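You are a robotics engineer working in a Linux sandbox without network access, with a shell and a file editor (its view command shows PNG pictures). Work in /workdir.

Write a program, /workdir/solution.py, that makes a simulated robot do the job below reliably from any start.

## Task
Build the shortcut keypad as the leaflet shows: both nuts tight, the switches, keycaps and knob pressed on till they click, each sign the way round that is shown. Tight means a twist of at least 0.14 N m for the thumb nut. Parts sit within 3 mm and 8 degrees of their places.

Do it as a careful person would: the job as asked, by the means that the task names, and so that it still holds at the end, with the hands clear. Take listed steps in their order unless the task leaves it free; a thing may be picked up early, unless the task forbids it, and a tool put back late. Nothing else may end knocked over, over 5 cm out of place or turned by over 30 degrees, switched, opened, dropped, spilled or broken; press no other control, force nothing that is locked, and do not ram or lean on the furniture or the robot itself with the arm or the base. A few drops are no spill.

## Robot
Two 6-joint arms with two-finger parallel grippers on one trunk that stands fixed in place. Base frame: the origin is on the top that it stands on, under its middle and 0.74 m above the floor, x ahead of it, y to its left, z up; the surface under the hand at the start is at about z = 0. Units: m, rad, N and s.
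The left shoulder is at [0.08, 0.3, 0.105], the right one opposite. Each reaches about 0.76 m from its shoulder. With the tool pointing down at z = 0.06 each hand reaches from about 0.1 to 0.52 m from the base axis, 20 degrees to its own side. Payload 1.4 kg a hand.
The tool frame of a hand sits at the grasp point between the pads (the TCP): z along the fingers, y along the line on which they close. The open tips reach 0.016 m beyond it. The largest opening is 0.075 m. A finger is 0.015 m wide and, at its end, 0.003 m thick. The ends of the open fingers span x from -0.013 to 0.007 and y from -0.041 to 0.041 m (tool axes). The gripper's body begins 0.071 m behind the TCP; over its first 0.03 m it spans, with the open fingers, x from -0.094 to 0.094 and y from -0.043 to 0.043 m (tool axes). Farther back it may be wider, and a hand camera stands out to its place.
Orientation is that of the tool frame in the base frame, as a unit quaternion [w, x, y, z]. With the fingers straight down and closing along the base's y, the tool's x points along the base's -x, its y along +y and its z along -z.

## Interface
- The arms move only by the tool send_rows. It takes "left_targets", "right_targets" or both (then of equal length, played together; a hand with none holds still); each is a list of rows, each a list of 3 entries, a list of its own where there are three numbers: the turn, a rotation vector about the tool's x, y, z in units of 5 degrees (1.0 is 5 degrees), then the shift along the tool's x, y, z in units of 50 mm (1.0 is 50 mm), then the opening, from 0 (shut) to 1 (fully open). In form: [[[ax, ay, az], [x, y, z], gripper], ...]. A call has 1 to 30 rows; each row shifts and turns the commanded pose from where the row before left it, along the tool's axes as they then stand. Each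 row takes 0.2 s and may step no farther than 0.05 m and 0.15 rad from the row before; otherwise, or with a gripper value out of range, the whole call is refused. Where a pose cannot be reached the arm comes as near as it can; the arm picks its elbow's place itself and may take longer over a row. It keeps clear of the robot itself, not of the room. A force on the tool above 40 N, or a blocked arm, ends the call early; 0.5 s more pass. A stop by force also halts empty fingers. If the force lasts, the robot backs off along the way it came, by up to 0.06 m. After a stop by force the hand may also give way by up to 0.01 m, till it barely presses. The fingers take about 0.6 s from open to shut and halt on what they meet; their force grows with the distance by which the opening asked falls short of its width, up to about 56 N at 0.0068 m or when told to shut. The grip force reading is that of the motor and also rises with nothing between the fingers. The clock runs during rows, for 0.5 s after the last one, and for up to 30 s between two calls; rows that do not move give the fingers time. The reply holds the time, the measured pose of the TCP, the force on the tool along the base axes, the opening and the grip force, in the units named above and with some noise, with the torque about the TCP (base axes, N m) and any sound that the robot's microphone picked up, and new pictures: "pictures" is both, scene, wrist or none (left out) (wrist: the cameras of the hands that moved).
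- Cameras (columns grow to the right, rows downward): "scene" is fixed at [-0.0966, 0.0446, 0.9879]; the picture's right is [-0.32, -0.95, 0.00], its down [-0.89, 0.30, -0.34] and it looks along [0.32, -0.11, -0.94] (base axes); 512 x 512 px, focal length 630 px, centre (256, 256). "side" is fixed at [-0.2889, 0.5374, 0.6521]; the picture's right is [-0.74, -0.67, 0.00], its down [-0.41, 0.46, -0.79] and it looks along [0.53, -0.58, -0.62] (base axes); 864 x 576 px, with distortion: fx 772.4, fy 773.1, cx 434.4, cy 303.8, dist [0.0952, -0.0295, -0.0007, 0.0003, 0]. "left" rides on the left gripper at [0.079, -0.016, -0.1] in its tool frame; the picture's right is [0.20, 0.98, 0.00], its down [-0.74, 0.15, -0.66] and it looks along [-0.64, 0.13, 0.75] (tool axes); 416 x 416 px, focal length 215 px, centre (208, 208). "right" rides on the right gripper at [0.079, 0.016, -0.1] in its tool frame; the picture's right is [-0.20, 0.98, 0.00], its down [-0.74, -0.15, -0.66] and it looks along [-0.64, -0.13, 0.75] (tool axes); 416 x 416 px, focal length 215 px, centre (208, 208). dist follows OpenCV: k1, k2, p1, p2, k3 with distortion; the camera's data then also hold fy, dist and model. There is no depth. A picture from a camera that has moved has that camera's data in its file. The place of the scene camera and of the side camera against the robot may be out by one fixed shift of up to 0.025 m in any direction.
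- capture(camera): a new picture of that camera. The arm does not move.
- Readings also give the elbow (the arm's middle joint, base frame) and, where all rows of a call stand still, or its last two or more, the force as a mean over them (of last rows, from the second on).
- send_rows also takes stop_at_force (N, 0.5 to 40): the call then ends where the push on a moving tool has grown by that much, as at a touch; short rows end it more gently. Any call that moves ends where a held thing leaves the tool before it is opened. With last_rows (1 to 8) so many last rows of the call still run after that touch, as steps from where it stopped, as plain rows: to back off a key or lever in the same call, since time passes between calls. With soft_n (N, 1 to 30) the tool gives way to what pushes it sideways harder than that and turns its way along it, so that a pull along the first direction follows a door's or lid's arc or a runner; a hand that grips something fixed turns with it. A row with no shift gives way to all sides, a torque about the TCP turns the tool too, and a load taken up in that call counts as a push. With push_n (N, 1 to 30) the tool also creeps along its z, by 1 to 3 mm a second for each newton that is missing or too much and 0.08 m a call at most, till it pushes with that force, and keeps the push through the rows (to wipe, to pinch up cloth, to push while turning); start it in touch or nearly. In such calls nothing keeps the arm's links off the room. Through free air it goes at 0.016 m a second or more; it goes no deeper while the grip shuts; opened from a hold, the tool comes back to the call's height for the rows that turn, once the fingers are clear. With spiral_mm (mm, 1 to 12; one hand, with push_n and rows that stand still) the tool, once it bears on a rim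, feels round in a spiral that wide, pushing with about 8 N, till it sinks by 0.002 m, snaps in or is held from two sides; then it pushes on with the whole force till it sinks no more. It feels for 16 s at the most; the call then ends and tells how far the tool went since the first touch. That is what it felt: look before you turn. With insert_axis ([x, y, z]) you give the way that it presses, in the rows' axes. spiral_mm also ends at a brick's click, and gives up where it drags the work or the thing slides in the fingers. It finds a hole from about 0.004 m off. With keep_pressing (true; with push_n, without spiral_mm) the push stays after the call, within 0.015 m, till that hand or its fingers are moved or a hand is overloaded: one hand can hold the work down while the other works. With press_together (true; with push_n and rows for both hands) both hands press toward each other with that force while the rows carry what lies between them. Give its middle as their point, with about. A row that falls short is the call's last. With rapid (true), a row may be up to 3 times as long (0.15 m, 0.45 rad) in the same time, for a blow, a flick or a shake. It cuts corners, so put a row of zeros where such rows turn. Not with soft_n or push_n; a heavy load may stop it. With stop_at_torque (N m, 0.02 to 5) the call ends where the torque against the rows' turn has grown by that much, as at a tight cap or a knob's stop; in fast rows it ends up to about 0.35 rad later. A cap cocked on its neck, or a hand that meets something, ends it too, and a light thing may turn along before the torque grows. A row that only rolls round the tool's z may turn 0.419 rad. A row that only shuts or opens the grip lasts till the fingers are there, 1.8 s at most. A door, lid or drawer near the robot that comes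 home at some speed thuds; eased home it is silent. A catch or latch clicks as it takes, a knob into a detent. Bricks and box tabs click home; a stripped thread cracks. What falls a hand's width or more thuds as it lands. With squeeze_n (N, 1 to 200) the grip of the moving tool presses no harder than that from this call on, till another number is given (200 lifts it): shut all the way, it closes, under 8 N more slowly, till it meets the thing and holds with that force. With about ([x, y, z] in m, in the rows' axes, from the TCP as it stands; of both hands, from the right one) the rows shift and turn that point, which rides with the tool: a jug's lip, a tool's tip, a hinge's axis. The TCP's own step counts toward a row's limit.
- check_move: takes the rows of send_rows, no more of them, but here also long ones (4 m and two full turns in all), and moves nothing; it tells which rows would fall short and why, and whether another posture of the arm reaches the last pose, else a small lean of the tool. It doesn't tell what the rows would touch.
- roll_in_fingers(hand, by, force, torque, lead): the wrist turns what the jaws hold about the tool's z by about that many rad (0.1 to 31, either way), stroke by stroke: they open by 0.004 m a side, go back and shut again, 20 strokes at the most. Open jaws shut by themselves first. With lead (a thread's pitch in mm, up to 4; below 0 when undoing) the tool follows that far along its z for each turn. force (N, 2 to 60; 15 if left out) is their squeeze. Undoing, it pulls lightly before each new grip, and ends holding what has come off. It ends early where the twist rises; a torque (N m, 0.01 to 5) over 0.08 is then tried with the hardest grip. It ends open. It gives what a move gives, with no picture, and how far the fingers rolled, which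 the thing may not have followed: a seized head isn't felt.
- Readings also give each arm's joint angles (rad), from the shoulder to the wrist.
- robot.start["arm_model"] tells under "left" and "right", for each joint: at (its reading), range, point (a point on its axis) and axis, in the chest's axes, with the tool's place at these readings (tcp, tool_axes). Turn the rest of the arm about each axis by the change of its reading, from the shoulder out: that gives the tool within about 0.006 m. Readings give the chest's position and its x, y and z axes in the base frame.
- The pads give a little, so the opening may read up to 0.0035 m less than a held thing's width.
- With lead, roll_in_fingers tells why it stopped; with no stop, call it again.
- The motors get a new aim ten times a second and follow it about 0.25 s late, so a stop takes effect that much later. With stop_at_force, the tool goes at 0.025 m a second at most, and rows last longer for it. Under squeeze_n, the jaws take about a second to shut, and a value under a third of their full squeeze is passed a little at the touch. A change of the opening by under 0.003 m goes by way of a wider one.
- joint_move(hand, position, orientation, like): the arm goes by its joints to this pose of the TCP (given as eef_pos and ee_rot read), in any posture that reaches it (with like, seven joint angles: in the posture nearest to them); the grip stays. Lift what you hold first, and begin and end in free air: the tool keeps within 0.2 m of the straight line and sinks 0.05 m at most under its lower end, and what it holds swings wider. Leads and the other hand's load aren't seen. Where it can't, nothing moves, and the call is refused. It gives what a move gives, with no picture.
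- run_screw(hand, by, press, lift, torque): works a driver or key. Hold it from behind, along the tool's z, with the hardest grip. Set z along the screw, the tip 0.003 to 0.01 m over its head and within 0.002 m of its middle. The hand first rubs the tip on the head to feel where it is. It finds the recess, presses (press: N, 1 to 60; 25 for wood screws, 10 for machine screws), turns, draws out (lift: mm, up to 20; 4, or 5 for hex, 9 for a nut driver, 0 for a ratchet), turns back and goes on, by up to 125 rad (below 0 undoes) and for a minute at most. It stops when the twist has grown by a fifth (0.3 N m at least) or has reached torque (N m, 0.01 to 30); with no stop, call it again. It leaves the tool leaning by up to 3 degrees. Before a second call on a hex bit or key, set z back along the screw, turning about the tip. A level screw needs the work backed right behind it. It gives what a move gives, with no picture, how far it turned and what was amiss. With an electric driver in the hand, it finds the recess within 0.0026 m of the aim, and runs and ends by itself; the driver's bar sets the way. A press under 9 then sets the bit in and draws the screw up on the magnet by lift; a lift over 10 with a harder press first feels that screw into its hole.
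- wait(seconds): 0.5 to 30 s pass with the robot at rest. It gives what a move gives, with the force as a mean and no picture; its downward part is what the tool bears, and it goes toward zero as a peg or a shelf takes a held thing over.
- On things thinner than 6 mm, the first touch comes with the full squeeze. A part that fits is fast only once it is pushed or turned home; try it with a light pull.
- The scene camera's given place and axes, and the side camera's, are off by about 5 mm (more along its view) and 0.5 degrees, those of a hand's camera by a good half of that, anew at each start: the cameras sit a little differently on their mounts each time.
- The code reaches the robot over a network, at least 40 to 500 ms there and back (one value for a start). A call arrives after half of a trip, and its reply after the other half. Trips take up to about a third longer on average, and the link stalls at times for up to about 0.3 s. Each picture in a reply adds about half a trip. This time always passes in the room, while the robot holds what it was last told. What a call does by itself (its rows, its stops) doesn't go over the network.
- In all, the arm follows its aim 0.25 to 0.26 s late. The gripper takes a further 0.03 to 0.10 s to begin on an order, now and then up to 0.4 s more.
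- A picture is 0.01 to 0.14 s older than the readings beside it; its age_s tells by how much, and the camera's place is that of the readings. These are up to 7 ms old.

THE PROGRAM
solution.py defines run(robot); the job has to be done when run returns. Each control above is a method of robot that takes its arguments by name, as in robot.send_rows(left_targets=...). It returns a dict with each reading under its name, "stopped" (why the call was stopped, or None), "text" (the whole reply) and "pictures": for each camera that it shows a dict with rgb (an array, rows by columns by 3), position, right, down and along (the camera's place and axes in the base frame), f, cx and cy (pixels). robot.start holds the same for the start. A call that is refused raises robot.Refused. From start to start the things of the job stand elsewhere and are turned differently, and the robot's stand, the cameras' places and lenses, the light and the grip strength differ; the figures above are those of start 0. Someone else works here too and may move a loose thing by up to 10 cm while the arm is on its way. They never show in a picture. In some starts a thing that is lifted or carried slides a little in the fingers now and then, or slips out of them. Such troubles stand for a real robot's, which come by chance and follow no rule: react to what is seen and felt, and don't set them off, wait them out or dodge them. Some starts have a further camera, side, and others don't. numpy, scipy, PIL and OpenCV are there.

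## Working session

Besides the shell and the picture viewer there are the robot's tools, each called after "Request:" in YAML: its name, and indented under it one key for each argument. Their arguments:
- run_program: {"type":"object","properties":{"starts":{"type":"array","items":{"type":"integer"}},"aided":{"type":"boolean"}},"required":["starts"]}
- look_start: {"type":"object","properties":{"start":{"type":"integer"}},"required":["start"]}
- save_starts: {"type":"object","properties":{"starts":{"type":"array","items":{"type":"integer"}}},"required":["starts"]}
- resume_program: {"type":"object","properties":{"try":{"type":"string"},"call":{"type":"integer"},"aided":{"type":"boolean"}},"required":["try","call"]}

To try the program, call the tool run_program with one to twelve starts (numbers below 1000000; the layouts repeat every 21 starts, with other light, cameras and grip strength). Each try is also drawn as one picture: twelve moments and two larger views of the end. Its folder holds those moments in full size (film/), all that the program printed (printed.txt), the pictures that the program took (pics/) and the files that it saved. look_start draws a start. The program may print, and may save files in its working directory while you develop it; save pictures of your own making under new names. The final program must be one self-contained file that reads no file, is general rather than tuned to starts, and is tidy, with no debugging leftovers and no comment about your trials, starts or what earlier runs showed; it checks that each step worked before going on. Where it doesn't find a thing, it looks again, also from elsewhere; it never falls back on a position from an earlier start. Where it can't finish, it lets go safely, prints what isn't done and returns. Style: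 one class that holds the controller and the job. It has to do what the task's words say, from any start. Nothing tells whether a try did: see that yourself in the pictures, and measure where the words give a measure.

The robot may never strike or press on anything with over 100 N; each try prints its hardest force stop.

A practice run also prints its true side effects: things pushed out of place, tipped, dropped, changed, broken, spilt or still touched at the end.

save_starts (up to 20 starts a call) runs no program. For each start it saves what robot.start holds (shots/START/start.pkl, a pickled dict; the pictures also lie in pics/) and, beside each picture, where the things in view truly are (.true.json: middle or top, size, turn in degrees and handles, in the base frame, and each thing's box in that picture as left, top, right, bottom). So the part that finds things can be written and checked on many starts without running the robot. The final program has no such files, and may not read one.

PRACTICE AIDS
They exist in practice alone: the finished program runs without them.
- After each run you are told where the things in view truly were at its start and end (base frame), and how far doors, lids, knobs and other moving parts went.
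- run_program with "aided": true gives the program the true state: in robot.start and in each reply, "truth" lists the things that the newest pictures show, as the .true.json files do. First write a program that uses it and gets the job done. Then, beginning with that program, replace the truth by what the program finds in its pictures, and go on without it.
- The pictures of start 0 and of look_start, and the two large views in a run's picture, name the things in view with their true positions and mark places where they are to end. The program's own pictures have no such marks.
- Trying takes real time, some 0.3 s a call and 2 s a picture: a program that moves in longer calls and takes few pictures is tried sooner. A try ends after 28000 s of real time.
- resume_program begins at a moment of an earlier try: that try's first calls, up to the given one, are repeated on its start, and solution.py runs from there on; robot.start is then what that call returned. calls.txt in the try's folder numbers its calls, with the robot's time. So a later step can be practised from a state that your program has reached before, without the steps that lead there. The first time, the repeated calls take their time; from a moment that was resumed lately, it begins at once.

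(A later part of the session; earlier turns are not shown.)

```bash
cd /workdir; ls; wc -l src/*.py; cat mk.sh
```

```text
__pycache__
a1.py
a10.py
a11.py
a12.py
a13.py
a14.py
a15.py
a16.py
a17.py
a18.py
a19.py
a2.py
a20.py
a21.py
a3.py
a4.py
a5.py
a6.py
a7.py
a8.py
a9.py
ba.py
base.pkl
base.py
board.pkl
cal0.pkl
calib0.py
ctl.py
dev.py
dv.py
e1.py
e2.py
finger.pkl
hard.pkl
kp.py
last.py
lg.py
lg2.py
meds.pkl
mk.sh
mont.py
o.txt
o1.txt
o2.txt
pics
plate.pkl
runs
shots
small.pkl
solution.py
src
st
start0
t1.py
t10.py
t11.py
t12.py
t13.py
t14.py
t15.py
t16.py
t17.py
t18.py
t19.py
t2.py
t3.py
t4.py
t5.py
t6.py
t7.py
t8.py
t9.py
truth.py
view
views0.pkl
vis0.py
   60 src/00_head.py
   73 src/10_math.py
  123 src/15_shapes.py
  201 src/20_arm.py
  218 src/30_camera.py
  165 src/40_find.py
  134 src/50_plan.py
  974 total
#!/bin/sh
cd /workdir; cat src/*.py > kp.py; python3 -m pyflakes kp.py 2>/dev/null; python3 -c "import kp"
```

```bash
cd /workdir; cat src/00_head.py src/10_math.py src/15_shapes.py
```

```text
"""Builds the shortcut keypad with two soft arms and their hand cameras.

Lengths are in m and angles in rad, except in the tables of shapes, which are in mm.
A pose is a 4 x 4 matrix.  The keypad's frame lies on the table midway between its studs,
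with x toward the knob and y away from the wooden strip.
"""
import itertools
import re
from types import SimpleNamespace as Record

import cv2
import numpy as np
from numpy.linalg import inv, norm
from scipy.ndimage import maximum_filter
from scipy.signal import fftconvolve
from scipy.spatial import ConvexHull, cKDTree
from scipy.spatial.transform import Rotation

MM = 1e-3
DEG = np.pi / 180
JOINTS = [0, 1, 3, 4, 5, 6]
FULL_GAP = 0.075
FLAT = [0, 0, 1, 0, 0, -1]
DOWN = np.diag([-1.0, 1.0, -1.0, 1.0])

# Friction: how far a joint trails its aim while it moves, and how far it may at rest.
SLIDE = np.array([3.5, 7, 4.5, 5, 5, 5]) * 1e-3
STICK = np.array([8, 18, 10, 13, 13, 13]) * 1e-3
BACKLASH = np.array([2.2, 0, 0, 0, 0, 0]) * 1e-3
STIFFNESS = np.array([80, 80, 80, 10, 10, 10])
LINK_MASSES = np.array([0, 1.3, 1.2, 0.4, 0.4, 0.7])

# Errors of an arm, usual value and spread.  The rows: joint offsets, sag per N m of gravity,
# twist of the arm's foot, twist of the camera's mount.
USUAL_ERRORS = np.array([[0, 0, 24, 0, 0, 0], [0, 1.2, 0, 24, 35, 0],
                         [0, 0, 0, 0, -14, 0], [0, 0, 0, 0, 0, 0]]) * 1e-3
ERROR_SPREAD = np.array([[25, 20, 20, 55, 40, 35], [0, 1, 1.5, 6, 10, 0],
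                         [8, 8, 6, 8, 8, 0], [0.4, 0.4, 0.4, 3, 3, 3]]) * 1e-3

# Joint angles of the views over the table; the same angles give the mirrored pose on the right.
SURVEY = [[-0.9, -0.4, 1.9, 1.4, 1.8, -1.7], [-0.1, -0.3, 1.9, 1.4, 1.9, -1.5],
          [0.9, 0.0, 1.8, 1.3, 2.0, -1.8], [1.1, -0.3, 1.9, 1.4, 1.7, -1.3],
          [0.9, 0.4, 1.2, 1.35, 1.6, 0.0], [0.6, -0.2, 1.9, 1.3, 1.3, 1.4],
          [0.5, -0.3, 2.0, 1.3, 1.1, 1.9], [0.3, -0.3, 2.0, 1.3, 1.3, 1.8],
          [-0.7, -0.3, 1.9, 1.0, 1.3, 1.8], [-0.9, 0.0, 1.8, 1.3, 1.1, 1.7],
          [-1.6, -0.3, 2.0, 1.3, 1.2, 1.5], [-1.3, -0.3, 1.8, 1.4, 1.3, 1.1]]
PARK = np.array([-0.9, -0.1, 1.7, 1.4, 1.57, 0.0])

# Outlines of the left hand's fingers as its camera sees them: x, outward from the pad, z.
FINGERS = np.array([[[13.1, 15.9, -47.7], [9.7, 6.2, -17.2], [5.2, 3.1, 15.2],
                     [5.2, 0.3, 15.2], [-8.3, -0.1, 11.6], [-41.0, 0.8, -36.6]],
                    [[12.8, 13.4, -48.1], [9.5, 4.6, -16.4], [5.8, 2.9, 14.8],
                     [5.8, 0.1, 14.8], [-7.2, 0.4, 15.3], [-41.9, -0.5, -36.1]]]) * MM
# Cross sections of a finger from its tip up: z, least x, greatest x, thickness.
FINGER_SECTIONS = np.array([[15.2, -8, 5.5, 3], [-17, -29, 9.6, 5.5],
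                            [-48, -46, 13, 15], [-68, -50, 16, 29]]) * MM
TIP = 15.2 * MM
PAD = -1.3 * MM
CRUISE = 0.085
OPENING = 15 * MM


def turn(vector):
    """Rotation matrices of rotation vectors."""
    vector = np.asarray(vector, float)
    angle = norm(vector, axis=-1)[..., None, None] + 1e-30
    skew = np.cross(np.eye(3), vector[..., None, :]) / angle
    return np.eye(3) + np.sin(angle) * skew + (1 - np.cos(angle)) * skew @ skew


def frame(rotation, position):
    """Poses of rotations and positions."""
    rotation, position = np.asarray(rotation, float), np.asarray(position, float)
    pose = np.zeros(np.broadcast_shapes(rotation.shape[:-2], position.shape[:-1]) + (4, 4))
    pose[..., :3, :3], pose[..., :3, 3], pose[..., 3, 3] = rotation, position, 1
    return pose


def twist(vector):
    """Poses of six numbers: a shift and a rotation vector."""
    vector = np.asarray(vector, float)
    return frame(turn(vector[..., 3:]), vector[..., :3])


def untwist(pose):
    return np.r_[pose[:3, 3], Rotation.from_matrix(pose[:3, :3]).as_rotvec()]


def level(x=0.0, y=0.0, z=0.0, yaw=0.0):
    """Poses that are only shifted and turned about z."""
    return twist(np.stack(np.broadcast_arrays(x, y, z, 0, 0, yaw), -1))


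def heading(pose):
    return np.arctan2(pose[..., 1, 0], pose[..., 0, 0])


def wrap(angle):
    return (angle + np.pi) % (2 * np.pi) - np.pi


def levelled(pose):
    return level(*pose[:3, 3], heading(pose))


def carry(pose, points):
    """The points of a frame, seen from outside it."""
    return points @ np.swapaxes(pose[..., :3, :3], -1, -2) + pose[..., None, :3, 3]


def unit(vectors):
    return vectors / (norm(vectors, axis=-1, keepdims=True) + 1e-12)


def span(half, step):
    """Even steps from -half to half."""
    return np.linspace(-half, half, 2 * round(half / step) + 1)


def grid(*ranges):
    """All combinations of the ranges' values, one row for each range."""
    return np.reshape(np.meshgrid(*ranges, indexing='ij'), (len(ranges), -1))


def edge_points(corners, counts):
    """Points spread along a line through the corners, each with the line's direction."""
    points = [a + np.outer((np.arange(n) + 1) / (n + 1), b - a)
              for a, b, n in zip(corners, corners[1:], counts)]
    return np.vstack(points), np.repeat(unit(np.diff(corners, axis=0)), counts, axis=0)


def correlate(image, kernel):
    return fftconvolve(image, kernel[::-1, ::-1].conj(), 'same').real


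def oblong(length, width, z=0.0, x=0.0, y=0.0, corner=0.0):
    """The corners of a rectangle, which may be cut off."""
    a, b = length / 2, width / 2
    half = [[a, corner - b], [a, b - corner], [a - corner, b], [corner - a, b]] if corner else [[a, -b], [a, b]]
    return np.array([[x + sign * u, y + sign * v, z] for sign in (1, -1) for u, v in half])


def circle(diameter, z=0.0, x=0.0, count=24):
    angles = np.arange(count) * 2 * np.pi / count
    return np.c_[x + diameter / 2 * np.cos(angles), diameter / 2 * np.sin(angles), np.full(count, z)]


def drawn(corners, step=1.5):
    """The edges of a flat figure: rows of point, direction, and the normals of the faces that meet there."""
    corners = np.vstack([corners, corners[0]])
    points, tangents = edge_points(corners, np.ceil(norm(np.diff(corners, axis=0), axis=1) / step).astype(int))
    return np.c_[points * MM, tangents, np.tile(FLAT, (len(points), 1))]


def solid(*rings, step=1.5):
    """The edges of the convex body round these corners; each one shows only where it is on the outline."""
    hull, rows = ConvexHull(np.vstack(rings)), []
    normals = hull.equations[:, :3]
    for face, corner in np.ndindex(hull.neighbors.shape):
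        other, ends = hull.neighbors[face, corner], hull.points[np.delete(hull.simplices[face], corner)]
        if other > face and normals[face] @ normals[other] < 0.999:
            points, tangents = edge_points(ends, [int(np.ceil(norm(ends[1] - ends[0]) / step))])
            rows.append(np.c_[points * MM, tangents, np.tile(np.r_[normals[face], normals[other]], (len(points), 1))])
    return np.vstack(rows)


def sign(*halves, upright=False):
    """The edges of a keycap's sign, from one half of each of its figures."""
    figures = [np.array(half + [(x, -y) for x, y in half[::-1] if y]) for half in halves]
    return [drawn(np.c_[figure[:, ::-1] if upright else figure, [10.2] * len(figure)], 1.2) for figure in figures]


def part(name, kind, colour, x=0.0, edges=()):
    """A part, with x as its place along the keypad.  Its frame lies in the middle of its underside."""
    return Record(name=name, kind=kind, colour=np.array(colour), x=x * MM, pose=None, mounted=False,
                  shape=np.vstack([*kind.edges, *edges]))


def likeness(colours, wanted):
    """How like a wanted colour these are, from 0 to 1.  Light and glare change much but the hue."""
    chroma, own = ((rgb @ np.exp(2j * np.pi / 3 * np.arange(3))) for rgb in (colours, wanted))
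    change = (chroma - own) * np.exp(-1j * np.angle(own))
    shade = np.log((colours.mean(-1) + 20) / (wanted.mean() + 20))
    misfit = np.stack([change.real / (20 + 0.6 * abs(own)), change.imag / (18 + 0.12 * abs(own)), shade / 0.85])
    return 1 / (1 + norm(misfit, axis=0) ** 4)


def kind(size, turns, edges, patch=None, **heights):
    """What parts of a kind share.  So many turns leave it the same, and its patch has the part's colour.

    tips: how far above its underside the fingertips hold it.
    entry, seat: the height of its underside where it first meets the keypad, and where it ends.
    """
    low, high = np.array(size).T * MM
    patch = np.array(patch or size).T * MM
    return Record(middle=(low + high) / 2, half=(high - low) / 2, top=high[2], turns=turns, edges=edges,
                  patch=Record(middle=patch.mean(0), half=(patch[1] - patch[0]) / 2), long=high[0] > 0.1,
                  **{name: height * MM for name, height in heights.items()})


def block(length, width, height):
    return [(-length / 2, length / 2), (-width / 2, width / 2), (0, height)]


SLOTS = [-60, -36, -12, 12, 36, 60]
STUDS = [-95, 95]
BASE = kind([(-113, 113), (-45, 29), (0, 12)], 1,
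            [solid(oblong(222, 72, 3, y=-8), oblong(224.7, 74, 12.7, y=-8), step=6),
             drawn(np.array([[-112, -31, 13.2], [112, -31, 13.2]]), 12),
             *(solid(circle(13, 14.5, x, 16), circle(13, 18, x, 16), step=2) for x in STUDS),
             *(solid(circle(5.2, 19, x, 12), circle(5.2, 36.2, x, 12)) for x in STUDS)],
            patch=[(-113, 113), (-44, -31), (0, 12)], seat=0)
BOARD = kind(block(210, 44, 2), 1,
             [solid(oblong(209.8, 43.8, 0), oblong(209.8, 43.8, 2), step=5),
              *(drawn(oblong(4.5, 2.8, 2, x, 13), 2.5) for x in SLOTS),
              *(drawn(oblong(2.8, 2.8, 2, x)) for x in SLOTS[:5]),
              solid(oblong(11.3, 11.3, 2, SLOTS[5]), oblong(11.3, 11.3, 8.8, SLOTS[5]), step=2),
              solid(circle(6, 9, SLOTS[5], 12), circle(6, 18, SLOTS[5], 12), step=2),
              *(drawn(circle(13, 3.5, x, 16), 4) for x in STUDS)], tips=-3.5, entry=37, seat=18)
PLATE = kind(block(214, 48, 4), 2,
             [drawn(oblong(214, 48, 4, corner=2), 5),
              *(drawn(oblong(14.2, 14.2, 4, x), 4) for x in SLOTS),
              *(drawn(circle(5.8, 4, x, 8), 4) for x in STUDS)], tips=-2, entry=36, seat=21)
NUT = kind(block(21, 21, 13), 0,
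           [solid(circle(21.5, 3.3), circle(21.5, 12.8), step=3), drawn(circle(5.4, 12.8, 0, 8), 4)],
           tips=4, entry=37, seat=29.7)
SWITCH = kind(block(15, 15, 16), 4,
              [solid(oblong(13.4, 13.4), oblong(15.8, 15.8, 8.5), oblong(12.3, 12.3, 12), step=2)],
              tips=7, entry=25, seat=19.7)
CAP = kind(block(17.5, 17.5, 11), 1,
           [solid(oblong(18.5, 18.5, corner=1), oblong(15.5, 15.5, 10, corner=1), step=2)],
           tips=3, entry=35.7, seat=31.5)
KNOB = kind(block(21, 21, 17), 0, [solid(circle(21.2), circle(21, 15.8), step=3)], tips=5, entry=36.5, seat=28)


def leaflet():
    """The parts in the order in which the leaflet has them put together."""
    return [part('base', BASE, (160, 118, 88)),
            part('board', BOARD, (66, 136, 86)),
            part('plate', PLATE, (190, 198, 205)),
            part('first nut', NUT, (135, 112, 36), STUDS[0]),
            part('second nut', NUT, (135, 112, 36), STUDS[1]),
            part('red switch', SWITCH, (173, 57, 52), SLOTS[0]),
            part('blue switch', SWITCH, (52, 101, 180), SLOTS[1]),
            part('yellow switch', SWITCH, (218, 196, 58), SLOTS[2]),
            part('green switch', SWITCH, (55, 126, 70), SLOTS[3]),
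            part('brown switch', SWITCH, (115, 83, 61), SLOTS[4]),
            part('teal keycap', CAP, (70, 156, 155), SLOTS[0],
                 sign([(-4.2, 3.7), (-2.2, 3.7)], [(-2.6, 0), (3.9, 3.9)])),
            part('orange keycap', CAP, (233, 141, 60), SLOTS[1], sign([(-2.5, 3.4), (3.9, 0)])),
            part('purple keycap', CAP, (135, 105, 186), SLOTS[2],
                 sign([(-5.1, 3.8), (0.2, 0)], [(-0.4, 3.8), (5.2, 0)])),
            part('pink keycap', CAP, (236, 164, 194), SLOTS[3], sign([(-3.8, 1.5), (-1.2, 1.5), (2.8, 4.2)])),
            part('cream keycap', CAP, (210, 210, 196), SLOTS[4],
                 sign([(-3.7, 4.2), (-2.3, 4.2)], [(-0.6, 4.1), (4.2, 0)], upright=True)),
            part('knob', KNOB, (34, 36, 40), SLOTS[5])]
```

```bash
cd /workdir; cat src/20_arm.py src/30_camera.py
```

```text
class Stuck(Exception):
    """The job cannot go on."""


class KeypadBuilder:
    """The controller of both arms, and the job."""

    def __init__(self, robot):
        self.robot = robot
        self.reply = robot.start
        self.arms = [self.make_arm('left', 1), self.make_arm('right', -1)]
        self.sounds = []
        self.views = []
        self.things = leaflet()
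        self.base, self.board, self.plate = self.things[:3]
        self.fixtures = []
        self.clutter = None
        self.busy = None

    def note(self, *what):
        pass

    # ------------------------------------------------------------------ kinematics

    def make_arm(self, name, side):
        start = self.robot.start
        model, picture = start['arm_model'][name], start['pictures'][name]
        chest = np.array([0, 0, start['chest position'][2]])
        home = np.array(model['at'])[JOINTS]
        tool_axes = Rotation.from_matrix(np.array(model['tool_axes']).T).as_matrix()
        camera_axes = np.c_[picture['right'], picture['down'], picture['along']]
        camera = frame(Rotation.from_matrix(camera_axes).as_matrix(), picture['position'])
        tcp = frame(tool_axes, model['tcp'] + chest)
        lens = np.array([[picture['f'], 0, picture['cx'] - 0.5],
                         [0, picture['f'], picture['cy'] - 0.5], [0, 0, 1]])
        return Record(name=name, side=side, home=home, limits=np.array(model['range'])[JOINTS],
                      points=np.array(model['point'])[JOINTS] + chest,
                      axes=unit(np.array(model['axis'])[JOINTS]), tcp=tcp, lens=lens,
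                      mount=inv(tcp) @ camera, errors=USUAL_ERRORS.copy(), motor=home.copy(),
                      link=home.copy(), aim=home.copy(), opening=1.0, gap=FULL_GAP, load=None, hold=None)

    @staticmethod
    def chain(arm, joints):
        """The tool's pose as the motors tell it, with each joint's axis and a point on it."""
        spins = turn(arm.axes * (joints - arm.home)[..., None])
        steps = frame(spins, arm.points - (spins @ arm.points[..., None])[..., 0])
        poses = np.stack(list(itertools.accumulate(np.moveaxis(steps, -3, 0), np.matmul)), -3)
        axes = (poses[..., :3, :3] @ arm.axes[..., None])[..., 0]
        points = (poses[..., :3, :3] @ arm.points[..., None])[..., 0] + poses[..., :3, 3]
        return poses[..., 5, :, :] @ arm.tcp, axes, points

    def jacobian(self, arm, joints, offset=np.eye(4)):
        tcp, axes, points = self.chain(arm, joints)
        shifts = np.cross(axes, (tcp @ offset)[..., None, :3, 3] - points)
        return np.swapaxes(np.concatenate([shifts, axes], -1), -1, -2)

    def tool(self, arm, joints=None, errors=None):
        """The tool's true pose: the joints are off, and they sag under the links' weight."""
        joints = arm.link if joints is None else joints
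        offset, sag, foot, _ = np.moveaxis(arm.errors if errors is None else errors, -2, 0)
        tcp, axes, points = self.chain(arm, joints)
        middles = points.copy()
        middles[..., 1:3, :] = (points[..., 1:3, :] + points[..., 2:4, :]) / 2
        middles[..., 5, :] = (tcp @ [-0.04, 0, -0.12, 1])[..., :3]
        beyond = np.triu(np.tile(LINK_MASSES, (6, 1)))
        levers = beyond @ middles - beyond.sum(1)[:, None] * points
        torques = (axes * np.cross(levers, [0, 0, -9.81])).sum(-1)
        return twist(foot) @ self.chain(arm, joints + offset + sag * torques)[0]

    def solve(self, arm, goal, margin=0.03):
        """The joints that truly put the tool at the goals, and which goals they reach."""
        wrist = goal @ [-0.044, 0, -0.166, 1]
        bearing = np.arctan2(wrist[..., 1] - arm.points[0, 1], wrist[..., 0] - arm.points[0, 0])
        roll = wrap(np.arctan2(-goal[..., 0, 1], goal[..., 1, 1]) - bearing)
        joints = np.stack(np.broadcast_arrays(-bearing * arm.side, 0.3, 1.6, 1.2, 1.57, roll * arm.side), -1)
        for _ in range(12):
            pose = self.tool(arm, joints)
            skew = np.cross(pose[..., :3, :3], goal[..., :3, :3], axis=-2).sum(-1) / 2
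            error = np.concatenate([(goal - pose)[..., :3, 3], skew], -1)
            if abs(error).max() < 1e-5:
                break
            jacobian = self.jacobian(arm, joints)
            flipped = np.swapaxes(jacobian, -1, -2)
            step = np.linalg.solve(flipped @ jacobian + 1e-6 * np.eye(6), flipped @ error[..., None])[..., 0]
            joints = joints + step / np.maximum(1, abs(step).max(-1, keepdims=True) / 0.5)
        inside = (joints > arm.limits[:, 0] + margin) & (joints < arm.limits[:, 1] - margin)
        return joints, inside.all(-1) & (abs(error).max(-1) < 2e-4)

    # ------------------------------------------------------------------ motion

    def read_joints(self, arm):
        """The joint readings, made finer by the reading of the tool's pose."""
        joints = np.array(self.reply[arm.name + '_joint angles'])[JOINTS]
        w, x, y, z = self.reply[arm.name + '_ee_rot']
        pose = self.chain(arm, joints)[0]
        error = np.r_[self.reply[arm.name + '_eef_pos'] - pose[:3, 3],
                      (Rotation.from_quat([x, y, z, w]) * Rotation.from_matrix(pose[:3, :3].T)).as_rotvec()]
        weights = 1 / np.repeat([5e-5, 6e-4], 3)
        system = self.jacobian(arm, joints) * weights[:, None]
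        return joints + np.linalg.solve(system.T @ system + np.eye(6) / 5e-4 ** 2, system.T @ (error * weights))

    def rows(self, arm, path):
        poses = self.chain(arm, np.vstack([arm.aim, path]))[0]
        steps = [untwist(step) for step in inv(poses[:-1]) @ poses[1:]]
        return [[(step[3:] / (5 * DEG)).tolist(), (step[:3] / 0.05).tolist(), arm.opening] for step in steps]

    def send(self, arm, path, free=True, look=False, **options):
        """Plays joint aims, one a row.  In free air, a joint cannot trail by more than friction holds."""
        path = list(path) + [path[-1]] * look
        while len(path) > 30:
            self.send(arm, path[:24], free, **options)
            path = path[24:]
        self.reply = self.robot.send_rows(**{arm.name + '_targets': self.rows(arm, path)},
                                          pictures='wrist' if look else 'none', **options)
        self.sounds += re.findall('snap|click|pop|thud|crack', str(self.reply.get('heard', '')))
        motor = self.read_joints(arm)
        moved, lag = motor - arm.motor, path[-1] - motor
        if self.reply['stopped']:
            lag = 0 * lag
        elif free:
            slid = abs(moved) > 0.003 + 2 * BACKLASH
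            lag = np.clip(lag, np.where(slid & (moved > 0), 0.3 * SLIDE, -STICK),
                          np.where(slid & (moved < 0), -0.3 * SLIDE, STICK))
        arm.motor, arm.aim = motor, motor + lag
        arm.link = np.clip(arm.link, motor - BACKLASH, motor + BACKLASH)
        arm.gap = self.reply[arm.name + '_finger_gap']
        return self.make_view(arm) if look else None

    def route(self, arm, stops, pace=1.0):
        """Aims on straight lines in joint space, the last beyond the goal by what friction will take."""
        last = stops[-1] - ([arm.link] + list(stops))[-2]
        stops, path = [arm.aim, *stops[:-1], stops[-1] + np.tanh(last / 0.01) * (SLIDE + BACKLASH)], []
        for start, goal in zip(stops, stops[1:]):
            poses = self.chain(arm, np.linspace(start, goal, 21))[0]
            steps = np.array([untwist(step) for step in inv(poses[:-1]) @ poses[1:]]) * 20
            count = max(norm(steps[:, :3], axis=1).max() / 0.04, norm(steps[:, 3:], axis=1).max() / 0.135)
            path += [*np.linspace(start, goal, int(count / pace) + 2)[1:], goal]
        return path[:-1]

    def glide(self, arm, joints, pace=1.0, **options):
        return self.send(arm, self.route(arm, [joints], pace), rapid=pace > 1, **options)

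    def move(self, arm, pose, **options):
        return self.glide(arm, self.above(arm, pose)[0], **options)

    def above(self, arm, pose, rise=0.0):
        """The joints for poses raised by so much; where the wrist would end its range, the tool tips outward."""
        pose = level(0, 0, rise) @ pose
        across = unit(np.cross(pose[..., :3, 3] - arm.points[0], [0, 0, 1]))
        joints, reached = self.solve(arm, pose)
        for _ in range(3):
            excess = np.clip(joints[..., 3:4] - arm.limits[3, 1] + 0.04, 0, 0.3)
            if not excess.any():
                break
            pose = frame(turn(across * excess) @ pose[..., :3, :3], pose[..., :3, 3])
            joints, reached = self.solve(arm, pose)
        return joints, reached

    def grip(self, arm, gap, **options):
        arm.opening = float(np.clip(gap / FULL_GAP, 0, 1))
        return self.send(arm, [arm.aim], free=False, **options)

    def landing(self, arm, offset, height, joints=None):
        """The joints that bring a frame on the tool to a height by the shoulder alone."""
        joints = (arm.link if joints is None else joints).copy()
        for _ in range(3):
            joints[1] += (height - (self.tool(arm, joints) @ offset)[2, 3]) / self.jacobian(arm, joints, offset)[2, 1]
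        return joints

    def trim(self, arm, offset, goal, tolerance, lever=0.01, sinking=False):
        """Nudges single joints past their friction till a frame on the tool is at the goal, or would be after
        sinking.  A turn about z counts by how far it moves the end of the lever."""
        for _ in range(10):
            joints = self.landing(arm, offset, goal[2, 3]) if sinking else arm.link
            pose, jacobian = self.tool(arm, joints) @ offset, self.jacobian(arm, joints, offset)
            error = np.r_[(goal - pose)[:3, 3], 0, 0, wrap(heading(goal) - heading(pose))]
            used = [0, 1, 2, 5] if abs(error[5]) * lever > 2 * tolerance else [0, 1, 2]
            step = np.zeros(6)
            step[used] = np.linalg.solve(jacobian[np.ix_(used, used)], error[used])
            step[1] *= not sinking
            needed = abs(step) * np.r_[norm(jacobian[:3 - sinking, :5], axis=0), 1] > tolerance
            if not needed.any():
                break
            way, lag = np.sign(step), arm.aim - arm.motor
            slack = way * (arm.link - arm.motor) + BACKLASH
            nudge = np.maximum(way * lag + np.maximum(0.6 * abs(step), 0.0012), SLIDE + slack + abs(step))
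            self.send(arm, [arm.motor + np.where(needed, way * nudge, lag * [1, 0.3, 0.3, 0.3, 0.3, 0.3])])

    def sink(self, arm, offset, height, **options):
        """Lowers a frame on the tool by the shoulder alone, so that the other joints stay as they are."""
        start = arm.motor + (arm.aim - arm.motor) * [0.6, 1, 0, 0.3, 0.3, 0.3]
        end, shoulder = start.copy(), self.landing(arm, offset, height)[1]
        end[1] = shoulder + SLIDE[1] * np.sign(shoulder - arm.link[1])
        return self.send(arm, np.linspace(start, end, 3), free=False, **options)

    def press(self, arm, pose, force, pace=0.3, **options):
        """Aims at a pose and so far beyond it that the tool pushes straight down with a force."""
        joints = self.above(arm, pose)[0]
        return self.glide(arm, joints - force * self.jacobian(arm, joints)[2] / STIFFNESS, pace, free=False, **options)

    # ------------------------------------------------------------------ pictures

    def make_view(self, arm):
        view = Record(arm=arm, image=np.asarray(self.reply['pictures'][arm.name]['rgb'], np.float32),
                      joints=arm.link.copy(), gap=arm.gap)
        self.place_view(view)
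        return view

    def place_view(self, view):
        """Works out where a picture was taken from, and which of its pixels the gripper leaves free."""
        arm = view.arm
        view.tool = self.tool(arm, view.joints)
        view.camera = view.tool @ twist(arm.errors[3]) @ arm.mount
        view.free = np.zeros(view.image.shape[:2], np.uint8)
        view.free[3:int(0.69 * len(view.free)), 3:-3] = 1
        for side, pair in itertools.product((-1, 1), zip(FINGER_SECTIONS, FINGER_SECTIONS[1:])):
            corners = [[x, side * (view.gap / 2 + y), z] for z, low, high, thick in pair
                       for x in (low - MM, high + MM) for y in (-0.6 * MM, thick + MM)]
            self.cover(view, carry(view.tool, np.array(corners) + [0, 0, MM]))

    @staticmethod
    def project(view, points):
        seen = carry(inv(view.camera), points) @ view.arm.lens.T
        return seen[..., :2] / np.maximum(seen[..., 2:], 1e-3)

    def cover(self, view, points):
        hull = cv2.convexHull(self.project(view, points).clip(-2000, 2000).astype(np.float32))
        cv2.fillConvexPoly(view.free, hull.round().astype(np.int32), 0)

    @staticmethod
    def flatten(view, plane, size, pixel):
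        """The picture as if seen from straight above a plane (rows along y), and each pixel's worth."""
        width, height = size
        to_plane = np.array([[pixel, 0, -pixel * (width - 1) / 2], [0, pixel, -pixel * (height - 1) / 2],
                             [0, 0, 0], [0, 0, 1]])
        to_camera = (inv(view.camera) @ plane @ to_plane)[:3]
        warp = view.arm.lens @ to_camera
        image = cv2.warpPerspective(view.image, warp, size, flags=cv2.WARP_INVERSE_MAP | cv2.INTER_CUBIC)
        free = cv2.warpPerspective(view.free, warp, size, flags=cv2.WARP_INVERSE_MAP | cv2.INTER_NEAREST)
        columns, rows = np.arange(width, dtype=np.float32), np.arange(height, dtype=np.float32)[:, None]
        x, y, z = (a * columns + b * rows + c for a, b, c in to_camera.astype(np.float32))
        distance = np.sqrt(x * x + y * y + z * z)
        above = (inv(plane) @ view.camera)[2, 3]
        return image, free * (z > 0) * (distance < 0.45) * np.float32(above * 0.25 ** 2) / distance ** 3

    def find_edges(self, view, points, tangents, reach):
        """For points of a model: how far off the best edge lies, along which normal, and how clear it is."""
        pixels = self.project(view, points)
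        along = unit(self.project(view, points + 1e-4 * tangents) - pixels)
        normals = np.c_[along[:, 1], -along[:, 0]]
        offsets = np.arange(-reach - 1, reach + 1.01, 0.25)
        grid = pixels[:, None] + normals[:, None] * offsets[:, None]
        profile = sum(cv2.remap(view.image, (grid + shift * along[:, None]).astype(np.float32), None,
                                cv2.INTER_CUBIC) for shift in (-0.8, 0, 0.8)) / 3
        slope, offsets = norm(profile[:, 4:] - profile[:, :-4], axis=2), offsets[3:-3]
        before, middle, after = slope[:, :-2], slope[:, 1:-1], slope[:, 2:]
        merit = (middle >= before) * (middle > after) * np.sqrt(middle) * np.exp(-0.5 * (offsets / reach) ** 2)
        best = np.arange(len(points)), merit.argmax(1)
        fraction = (before - after)[best] / np.minimum((before - 2 * middle + after)[best], -1e-6) / 2
        weight = (merit[best] > 0) * middle[best] / (middle[best] + 10)
        return offsets[best[1]] + 0.25 * fraction.clip(-1, 1), normals, weight

    def visible(self, view, shape, poses):
        """The pixels of a shape's edge points at these poses, and which of them the camera can see."""
        pixels = self.project(view, carry(poses, shape[:, :3])).clip(0, len(view.free) - 1)
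        column, row = np.moveaxis(pixels.round().astype(int), -1, 0)
        sight = (inv(poses) @ view.camera)[..., None, :3, 3] - shape[:, :3]
        outline = (sight * shape[:, 6:9]).sum(-1) * (sight * shape[:, 9:]).sum(-1) < 0
        return pixels, outline & (view.free[row, column] > 0)

    def score(self, views, shape, poses, blur=1.0):
        """How well a shape's edges lie on the pictures' edges at each of the poses, from 0 to 1."""
        total, count = 0.0, 0.05 * len(shape)
        for view in views:
            smooth = cv2.GaussianBlur(view.image, (0, 0), blur) * blur
            pixels, seen = self.visible(view, shape, poses)
            along = unit(self.project(view, carry(poses, shape[:, :3] + 1e-4 * shape[:, 3:6])) - pixels)
            down, right = (cv2.remap(slope, pixels.astype(np.float32), None, cv2.INTER_LINEAR)
                           for slope in np.gradient(smooth, axis=(0, 1)))
            across = norm(right * along[..., 1:] - down * along[..., :1], axis=-1)
            aslant = norm(right * along[..., :1] + down * along[..., 1:], axis=-1)
            total = total + (seen * np.sqrt(across / (across + 2 * aslant + 4))).sum(-1)
            count = count + seen.sum(-1)
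        return (total / count) ** 2

    def search(self, views, shape, poses, spread, blur=1.0):
        """Fits a shape from the best of many rough poses; gives the pose and its score."""
        scores = np.concatenate([self.score(views, shape, part, blur)
                                 for part in np.array_split(poses, len(poses) // 2000 + 1)])
        fits = np.array([self.track(views, shape, poses[i], spread, (3, 2, 1.5, 1.5)) for i in np.argsort(-scores)[:3]])
        scores = self.score(views, shape, fits, 0.7)
        return fits[scores.argmax()], scores.max()

    def track(self, views, shape, pose, spread, reaches):
        """Fits a shape's edges to the pictures.  The spread (mm and degrees, in the shape's frame) says how
        far the pose may be off."""
        spread = np.asarray(spread) * np.repeat([MM, DEG], 3)
        change = np.zeros(6)
        for reach in reaches:
            slopes, offsets, weights, now = [], [], [], pose @ twist(change * spread)
            for view in views:
                seen = self.visible(view, shape, now)[1]
                if seen.sum() < 4:
                    continue
                offset, normals, weight = self.find_edges(
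                    view, carry(now, shape[seen, :3]), shape[seen, 3:6] @ now[:3, :3].T, reach)
                nudged = pose @ twist((change + 1e-3 * np.eye(7, 6, -1)) * spread)
                moved = (self.project(view, carry(nudged, shape[seen, :3])) * normals).sum(-1)
                slopes.append((moved[1:] - moved[0]).T / 1e-3)
                offsets.append(offset)
                weights.append(weight)
            if not slopes:
                return pose
            slope, offset, weight = np.vstack(slopes), np.concatenate(offsets), np.concatenate(weights)
            step, scale = np.zeros(6), 0.25 * reach
            for _ in range(4):
                trust = weight / (scale ** 2 + (offset - slope @ step) ** 2)
                step = np.linalg.solve(slope.T @ (slope * trust[:, None]) + np.eye(6),
                                       slope.T @ (trust * offset) - change)
            change = change + step
        return pose @ twist(change * spread)

    # ------------------------------------------------------------------ calibration

    def calibrate_mount(self, arm):
        """Finds the camera's place on the hand from the open fingers, which all its pictures have in common."""
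        views = [view for view in self.views if view.arm is arm]
        still = Record(arm=arm, image=np.median([view.image for view in views], 0), camera=arm.mount,
                       free=np.ones_like(views[0].free))
        edges = [edge_points((corners + [0, FULL_GAP / 2, 0]) * [1, side * arm.side, 1], [10, 8, 2, 3, 14])
                 for side, corners in zip((-1, 1), FINGERS)]
        points, tangents = (np.vstack(part) for part in zip(*edges))
        seen = inv(arm.mount)
        shape = np.c_[carry(seen, points), tangents @ seen[:3, :3].T, np.tile(FLAT, (len(points), 1))]
        shifts = level(*grid(span(4.5, 0.75), span(4.5, 0.75), span(12, 1.5)) * MM)
        pose, fitting = self.search([still], shape, arm.mount @ shifts, [1, 1, 3, 0.2, 0.2, 0.2], 1.5)
        arm.mount = arm.mount @ inv(pose) @ arm.mount
        return fitting

    def match_features(self):
        """Pairs of rays from two pictures that point at the same bit of the table or of what lies on it."""
        sift = cv2.SIFT_create(600, contrastThreshold=0.008)
        found, matches = [], []
        for view in self.views:
            middle = view.camera[:2, 3] + 0.1 * view.camera[:2, 2]
            image, worth = self.flatten(view, level(*middle), (560, 560), MM)
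            grey = cv2.cvtColor(image, cv2.COLOR_RGB2GRAY).clip(0, 255).astype(np.uint8)
            mask = cv2.erode((worth > 0.2).astype(np.uint8), np.ones((15, 15)), borderValue=0)
            keys = list({key.pt: key for key in sift.detect(grey, mask) if key.size < 16}.values())
            for key in keys:
                key.angle = 0
            keys, looks = sift.compute(grey, keys)
            if len(keys) > 2:
                places = middle + (np.array([key.pt for key in keys]) - 279.75) * MM
                rays = carry(inv(view.camera), np.c_[places, np.zeros(len(keys))])
                found.append((view, places, rays, np.sqrt(looks / looks.sum(1, keepdims=True))))
        for (a, (_, places, rays, looks)), (b, other) in itertools.combinations(enumerate(found), 2):
            unlike = np.sqrt(np.maximum(2 - 2 * looks @ other[3].T, 0))
            unlike[abs(places[:, None] - other[1]).max(2) > 0.06] = 0.75
            partner, (best, second) = unlike.argmin(1), np.partition(unlike, 1, axis=1).T[:2]
            mutual = unlike.argmin(0)[partner] == np.arange(len(partner))
            for i in np.flatnonzero(mutual & (best < 0.8 * second) & (best < 0.5)):
                matches.append(((a, b), (rays[i], other[2][partner[i]])))
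        return [entry[0] for entry in found], *(np.array(part) for part in zip(*matches))

    def calibrate_arms(self):
        """Fits both arms' errors so that matched rays meet, the lowest of them on the table."""
        views, pairs, rays = self.match_features()
        spread = np.array([ERROR_SPREAD] * 2)
        basis = np.diag(spread.ravel())[spread.ravel() > 0].reshape(-1, *spread.shape)
        state = np.zeros(len(basis))
        for scale in np.array([20, 16, 12, 8, 5, 3, 2, 1.5, 1, 1, 0.7, 0.7, 0.5, 0.5]) * MM:
            nudged = state + 1e-4 * np.eye(len(state) + 1, len(state), -1)
            errors = USUAL_ERRORS + np.tensordot(nudged, basis, 1)
            cameras = np.zeros((len(errors), len(views), 4, 4))
            for arm, own in zip(self.arms, np.moveaxis(errors[:, None], 2, 0)):
                index = [i for i, view in enumerate(views) if view.arm is arm]
                joints = np.array([views[i].joints for i in index])
                cameras[:, index] = self.tool(arm, joints, own) @ twist(own[..., 3, :]) @ arm.mount
            directions = np.einsum('...ij,...j', cameras[:, :, :3, :3][:, pairs], rays)
            slants, eyes = directions[..., :2] / directions[..., 2:], cameras[:, :, :3, 3][:, pairs]
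            hits = eyes[..., :2] - slants * eyes[..., 2:]
            apart, parallax = hits[:, :, 0] - hits[:, :, 1], unit(slants[:, :, 0] - slants[:, :, 1])
            misses = np.stack([(apart * parallax).sum(-1),
                               apart[..., 0] * parallax[..., 1] - apart[..., 1] * parallax[..., 0]], -1)
            sunk, aside = misses[0].T
            height = -sunk / (norm(slants[0, :, 0] - slants[0, :, 1], axis=1) + 1e-9)
            meet = (abs(height - 0.01) < 0.025 + 5 * scale) / (1 + (aside / scale) ** 2) ** 2
            cells = np.unique((hits[0, :, 0] // 0.02).clip(-99, 99) @ [1000, 1], return_inverse=True)[1]
            meet = meet / (1 + np.bincount(cells, meet)[cells] / 15)
            low = meet / (1 + (sunk / (scale * np.where(sunk > 0, 4, 1))) ** 2) ** 2
            weight = np.c_[low, meet].ravel() / max(scale / 2, 0.5 * MM) ** 2
            slope = (misses[1:] - misses[0]).reshape(len(state), -1).T / 1e-4
            state = state - np.linalg.solve(slope.T @ (slope * weight[:, None]) + np.eye(len(state)),
                                            slope.T @ (weight * misses[0].ravel()) + state)
        for arm, own in zip(self.arms, USUAL_ERRORS + np.tensordot(state, basis, 1)):
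            arm.errors = own
        return np.mean(abs(aside) < MM)

    def calibrate(self):
        fingers = [self.calibrate_mount(arm) for arm in self.arms]
        for _ in range(2):
            for view in self.views:
                self.place_view(view)
            agreeing = self.calibrate_arms()
        for view in self.views:
            self.place_view(view)
        return fingers, agreeing

    def survey(self):
        for arm in self.arms:
            self.views.append(self.send(arm, [arm.aim], look=True))
            self.glide(arm, PARK)
        for arm in self.arms:
            for joints in SURVEY:
                self.views.append(self.glide(arm, np.array(joints), look=True))
            self.glide(arm, PARK)
```

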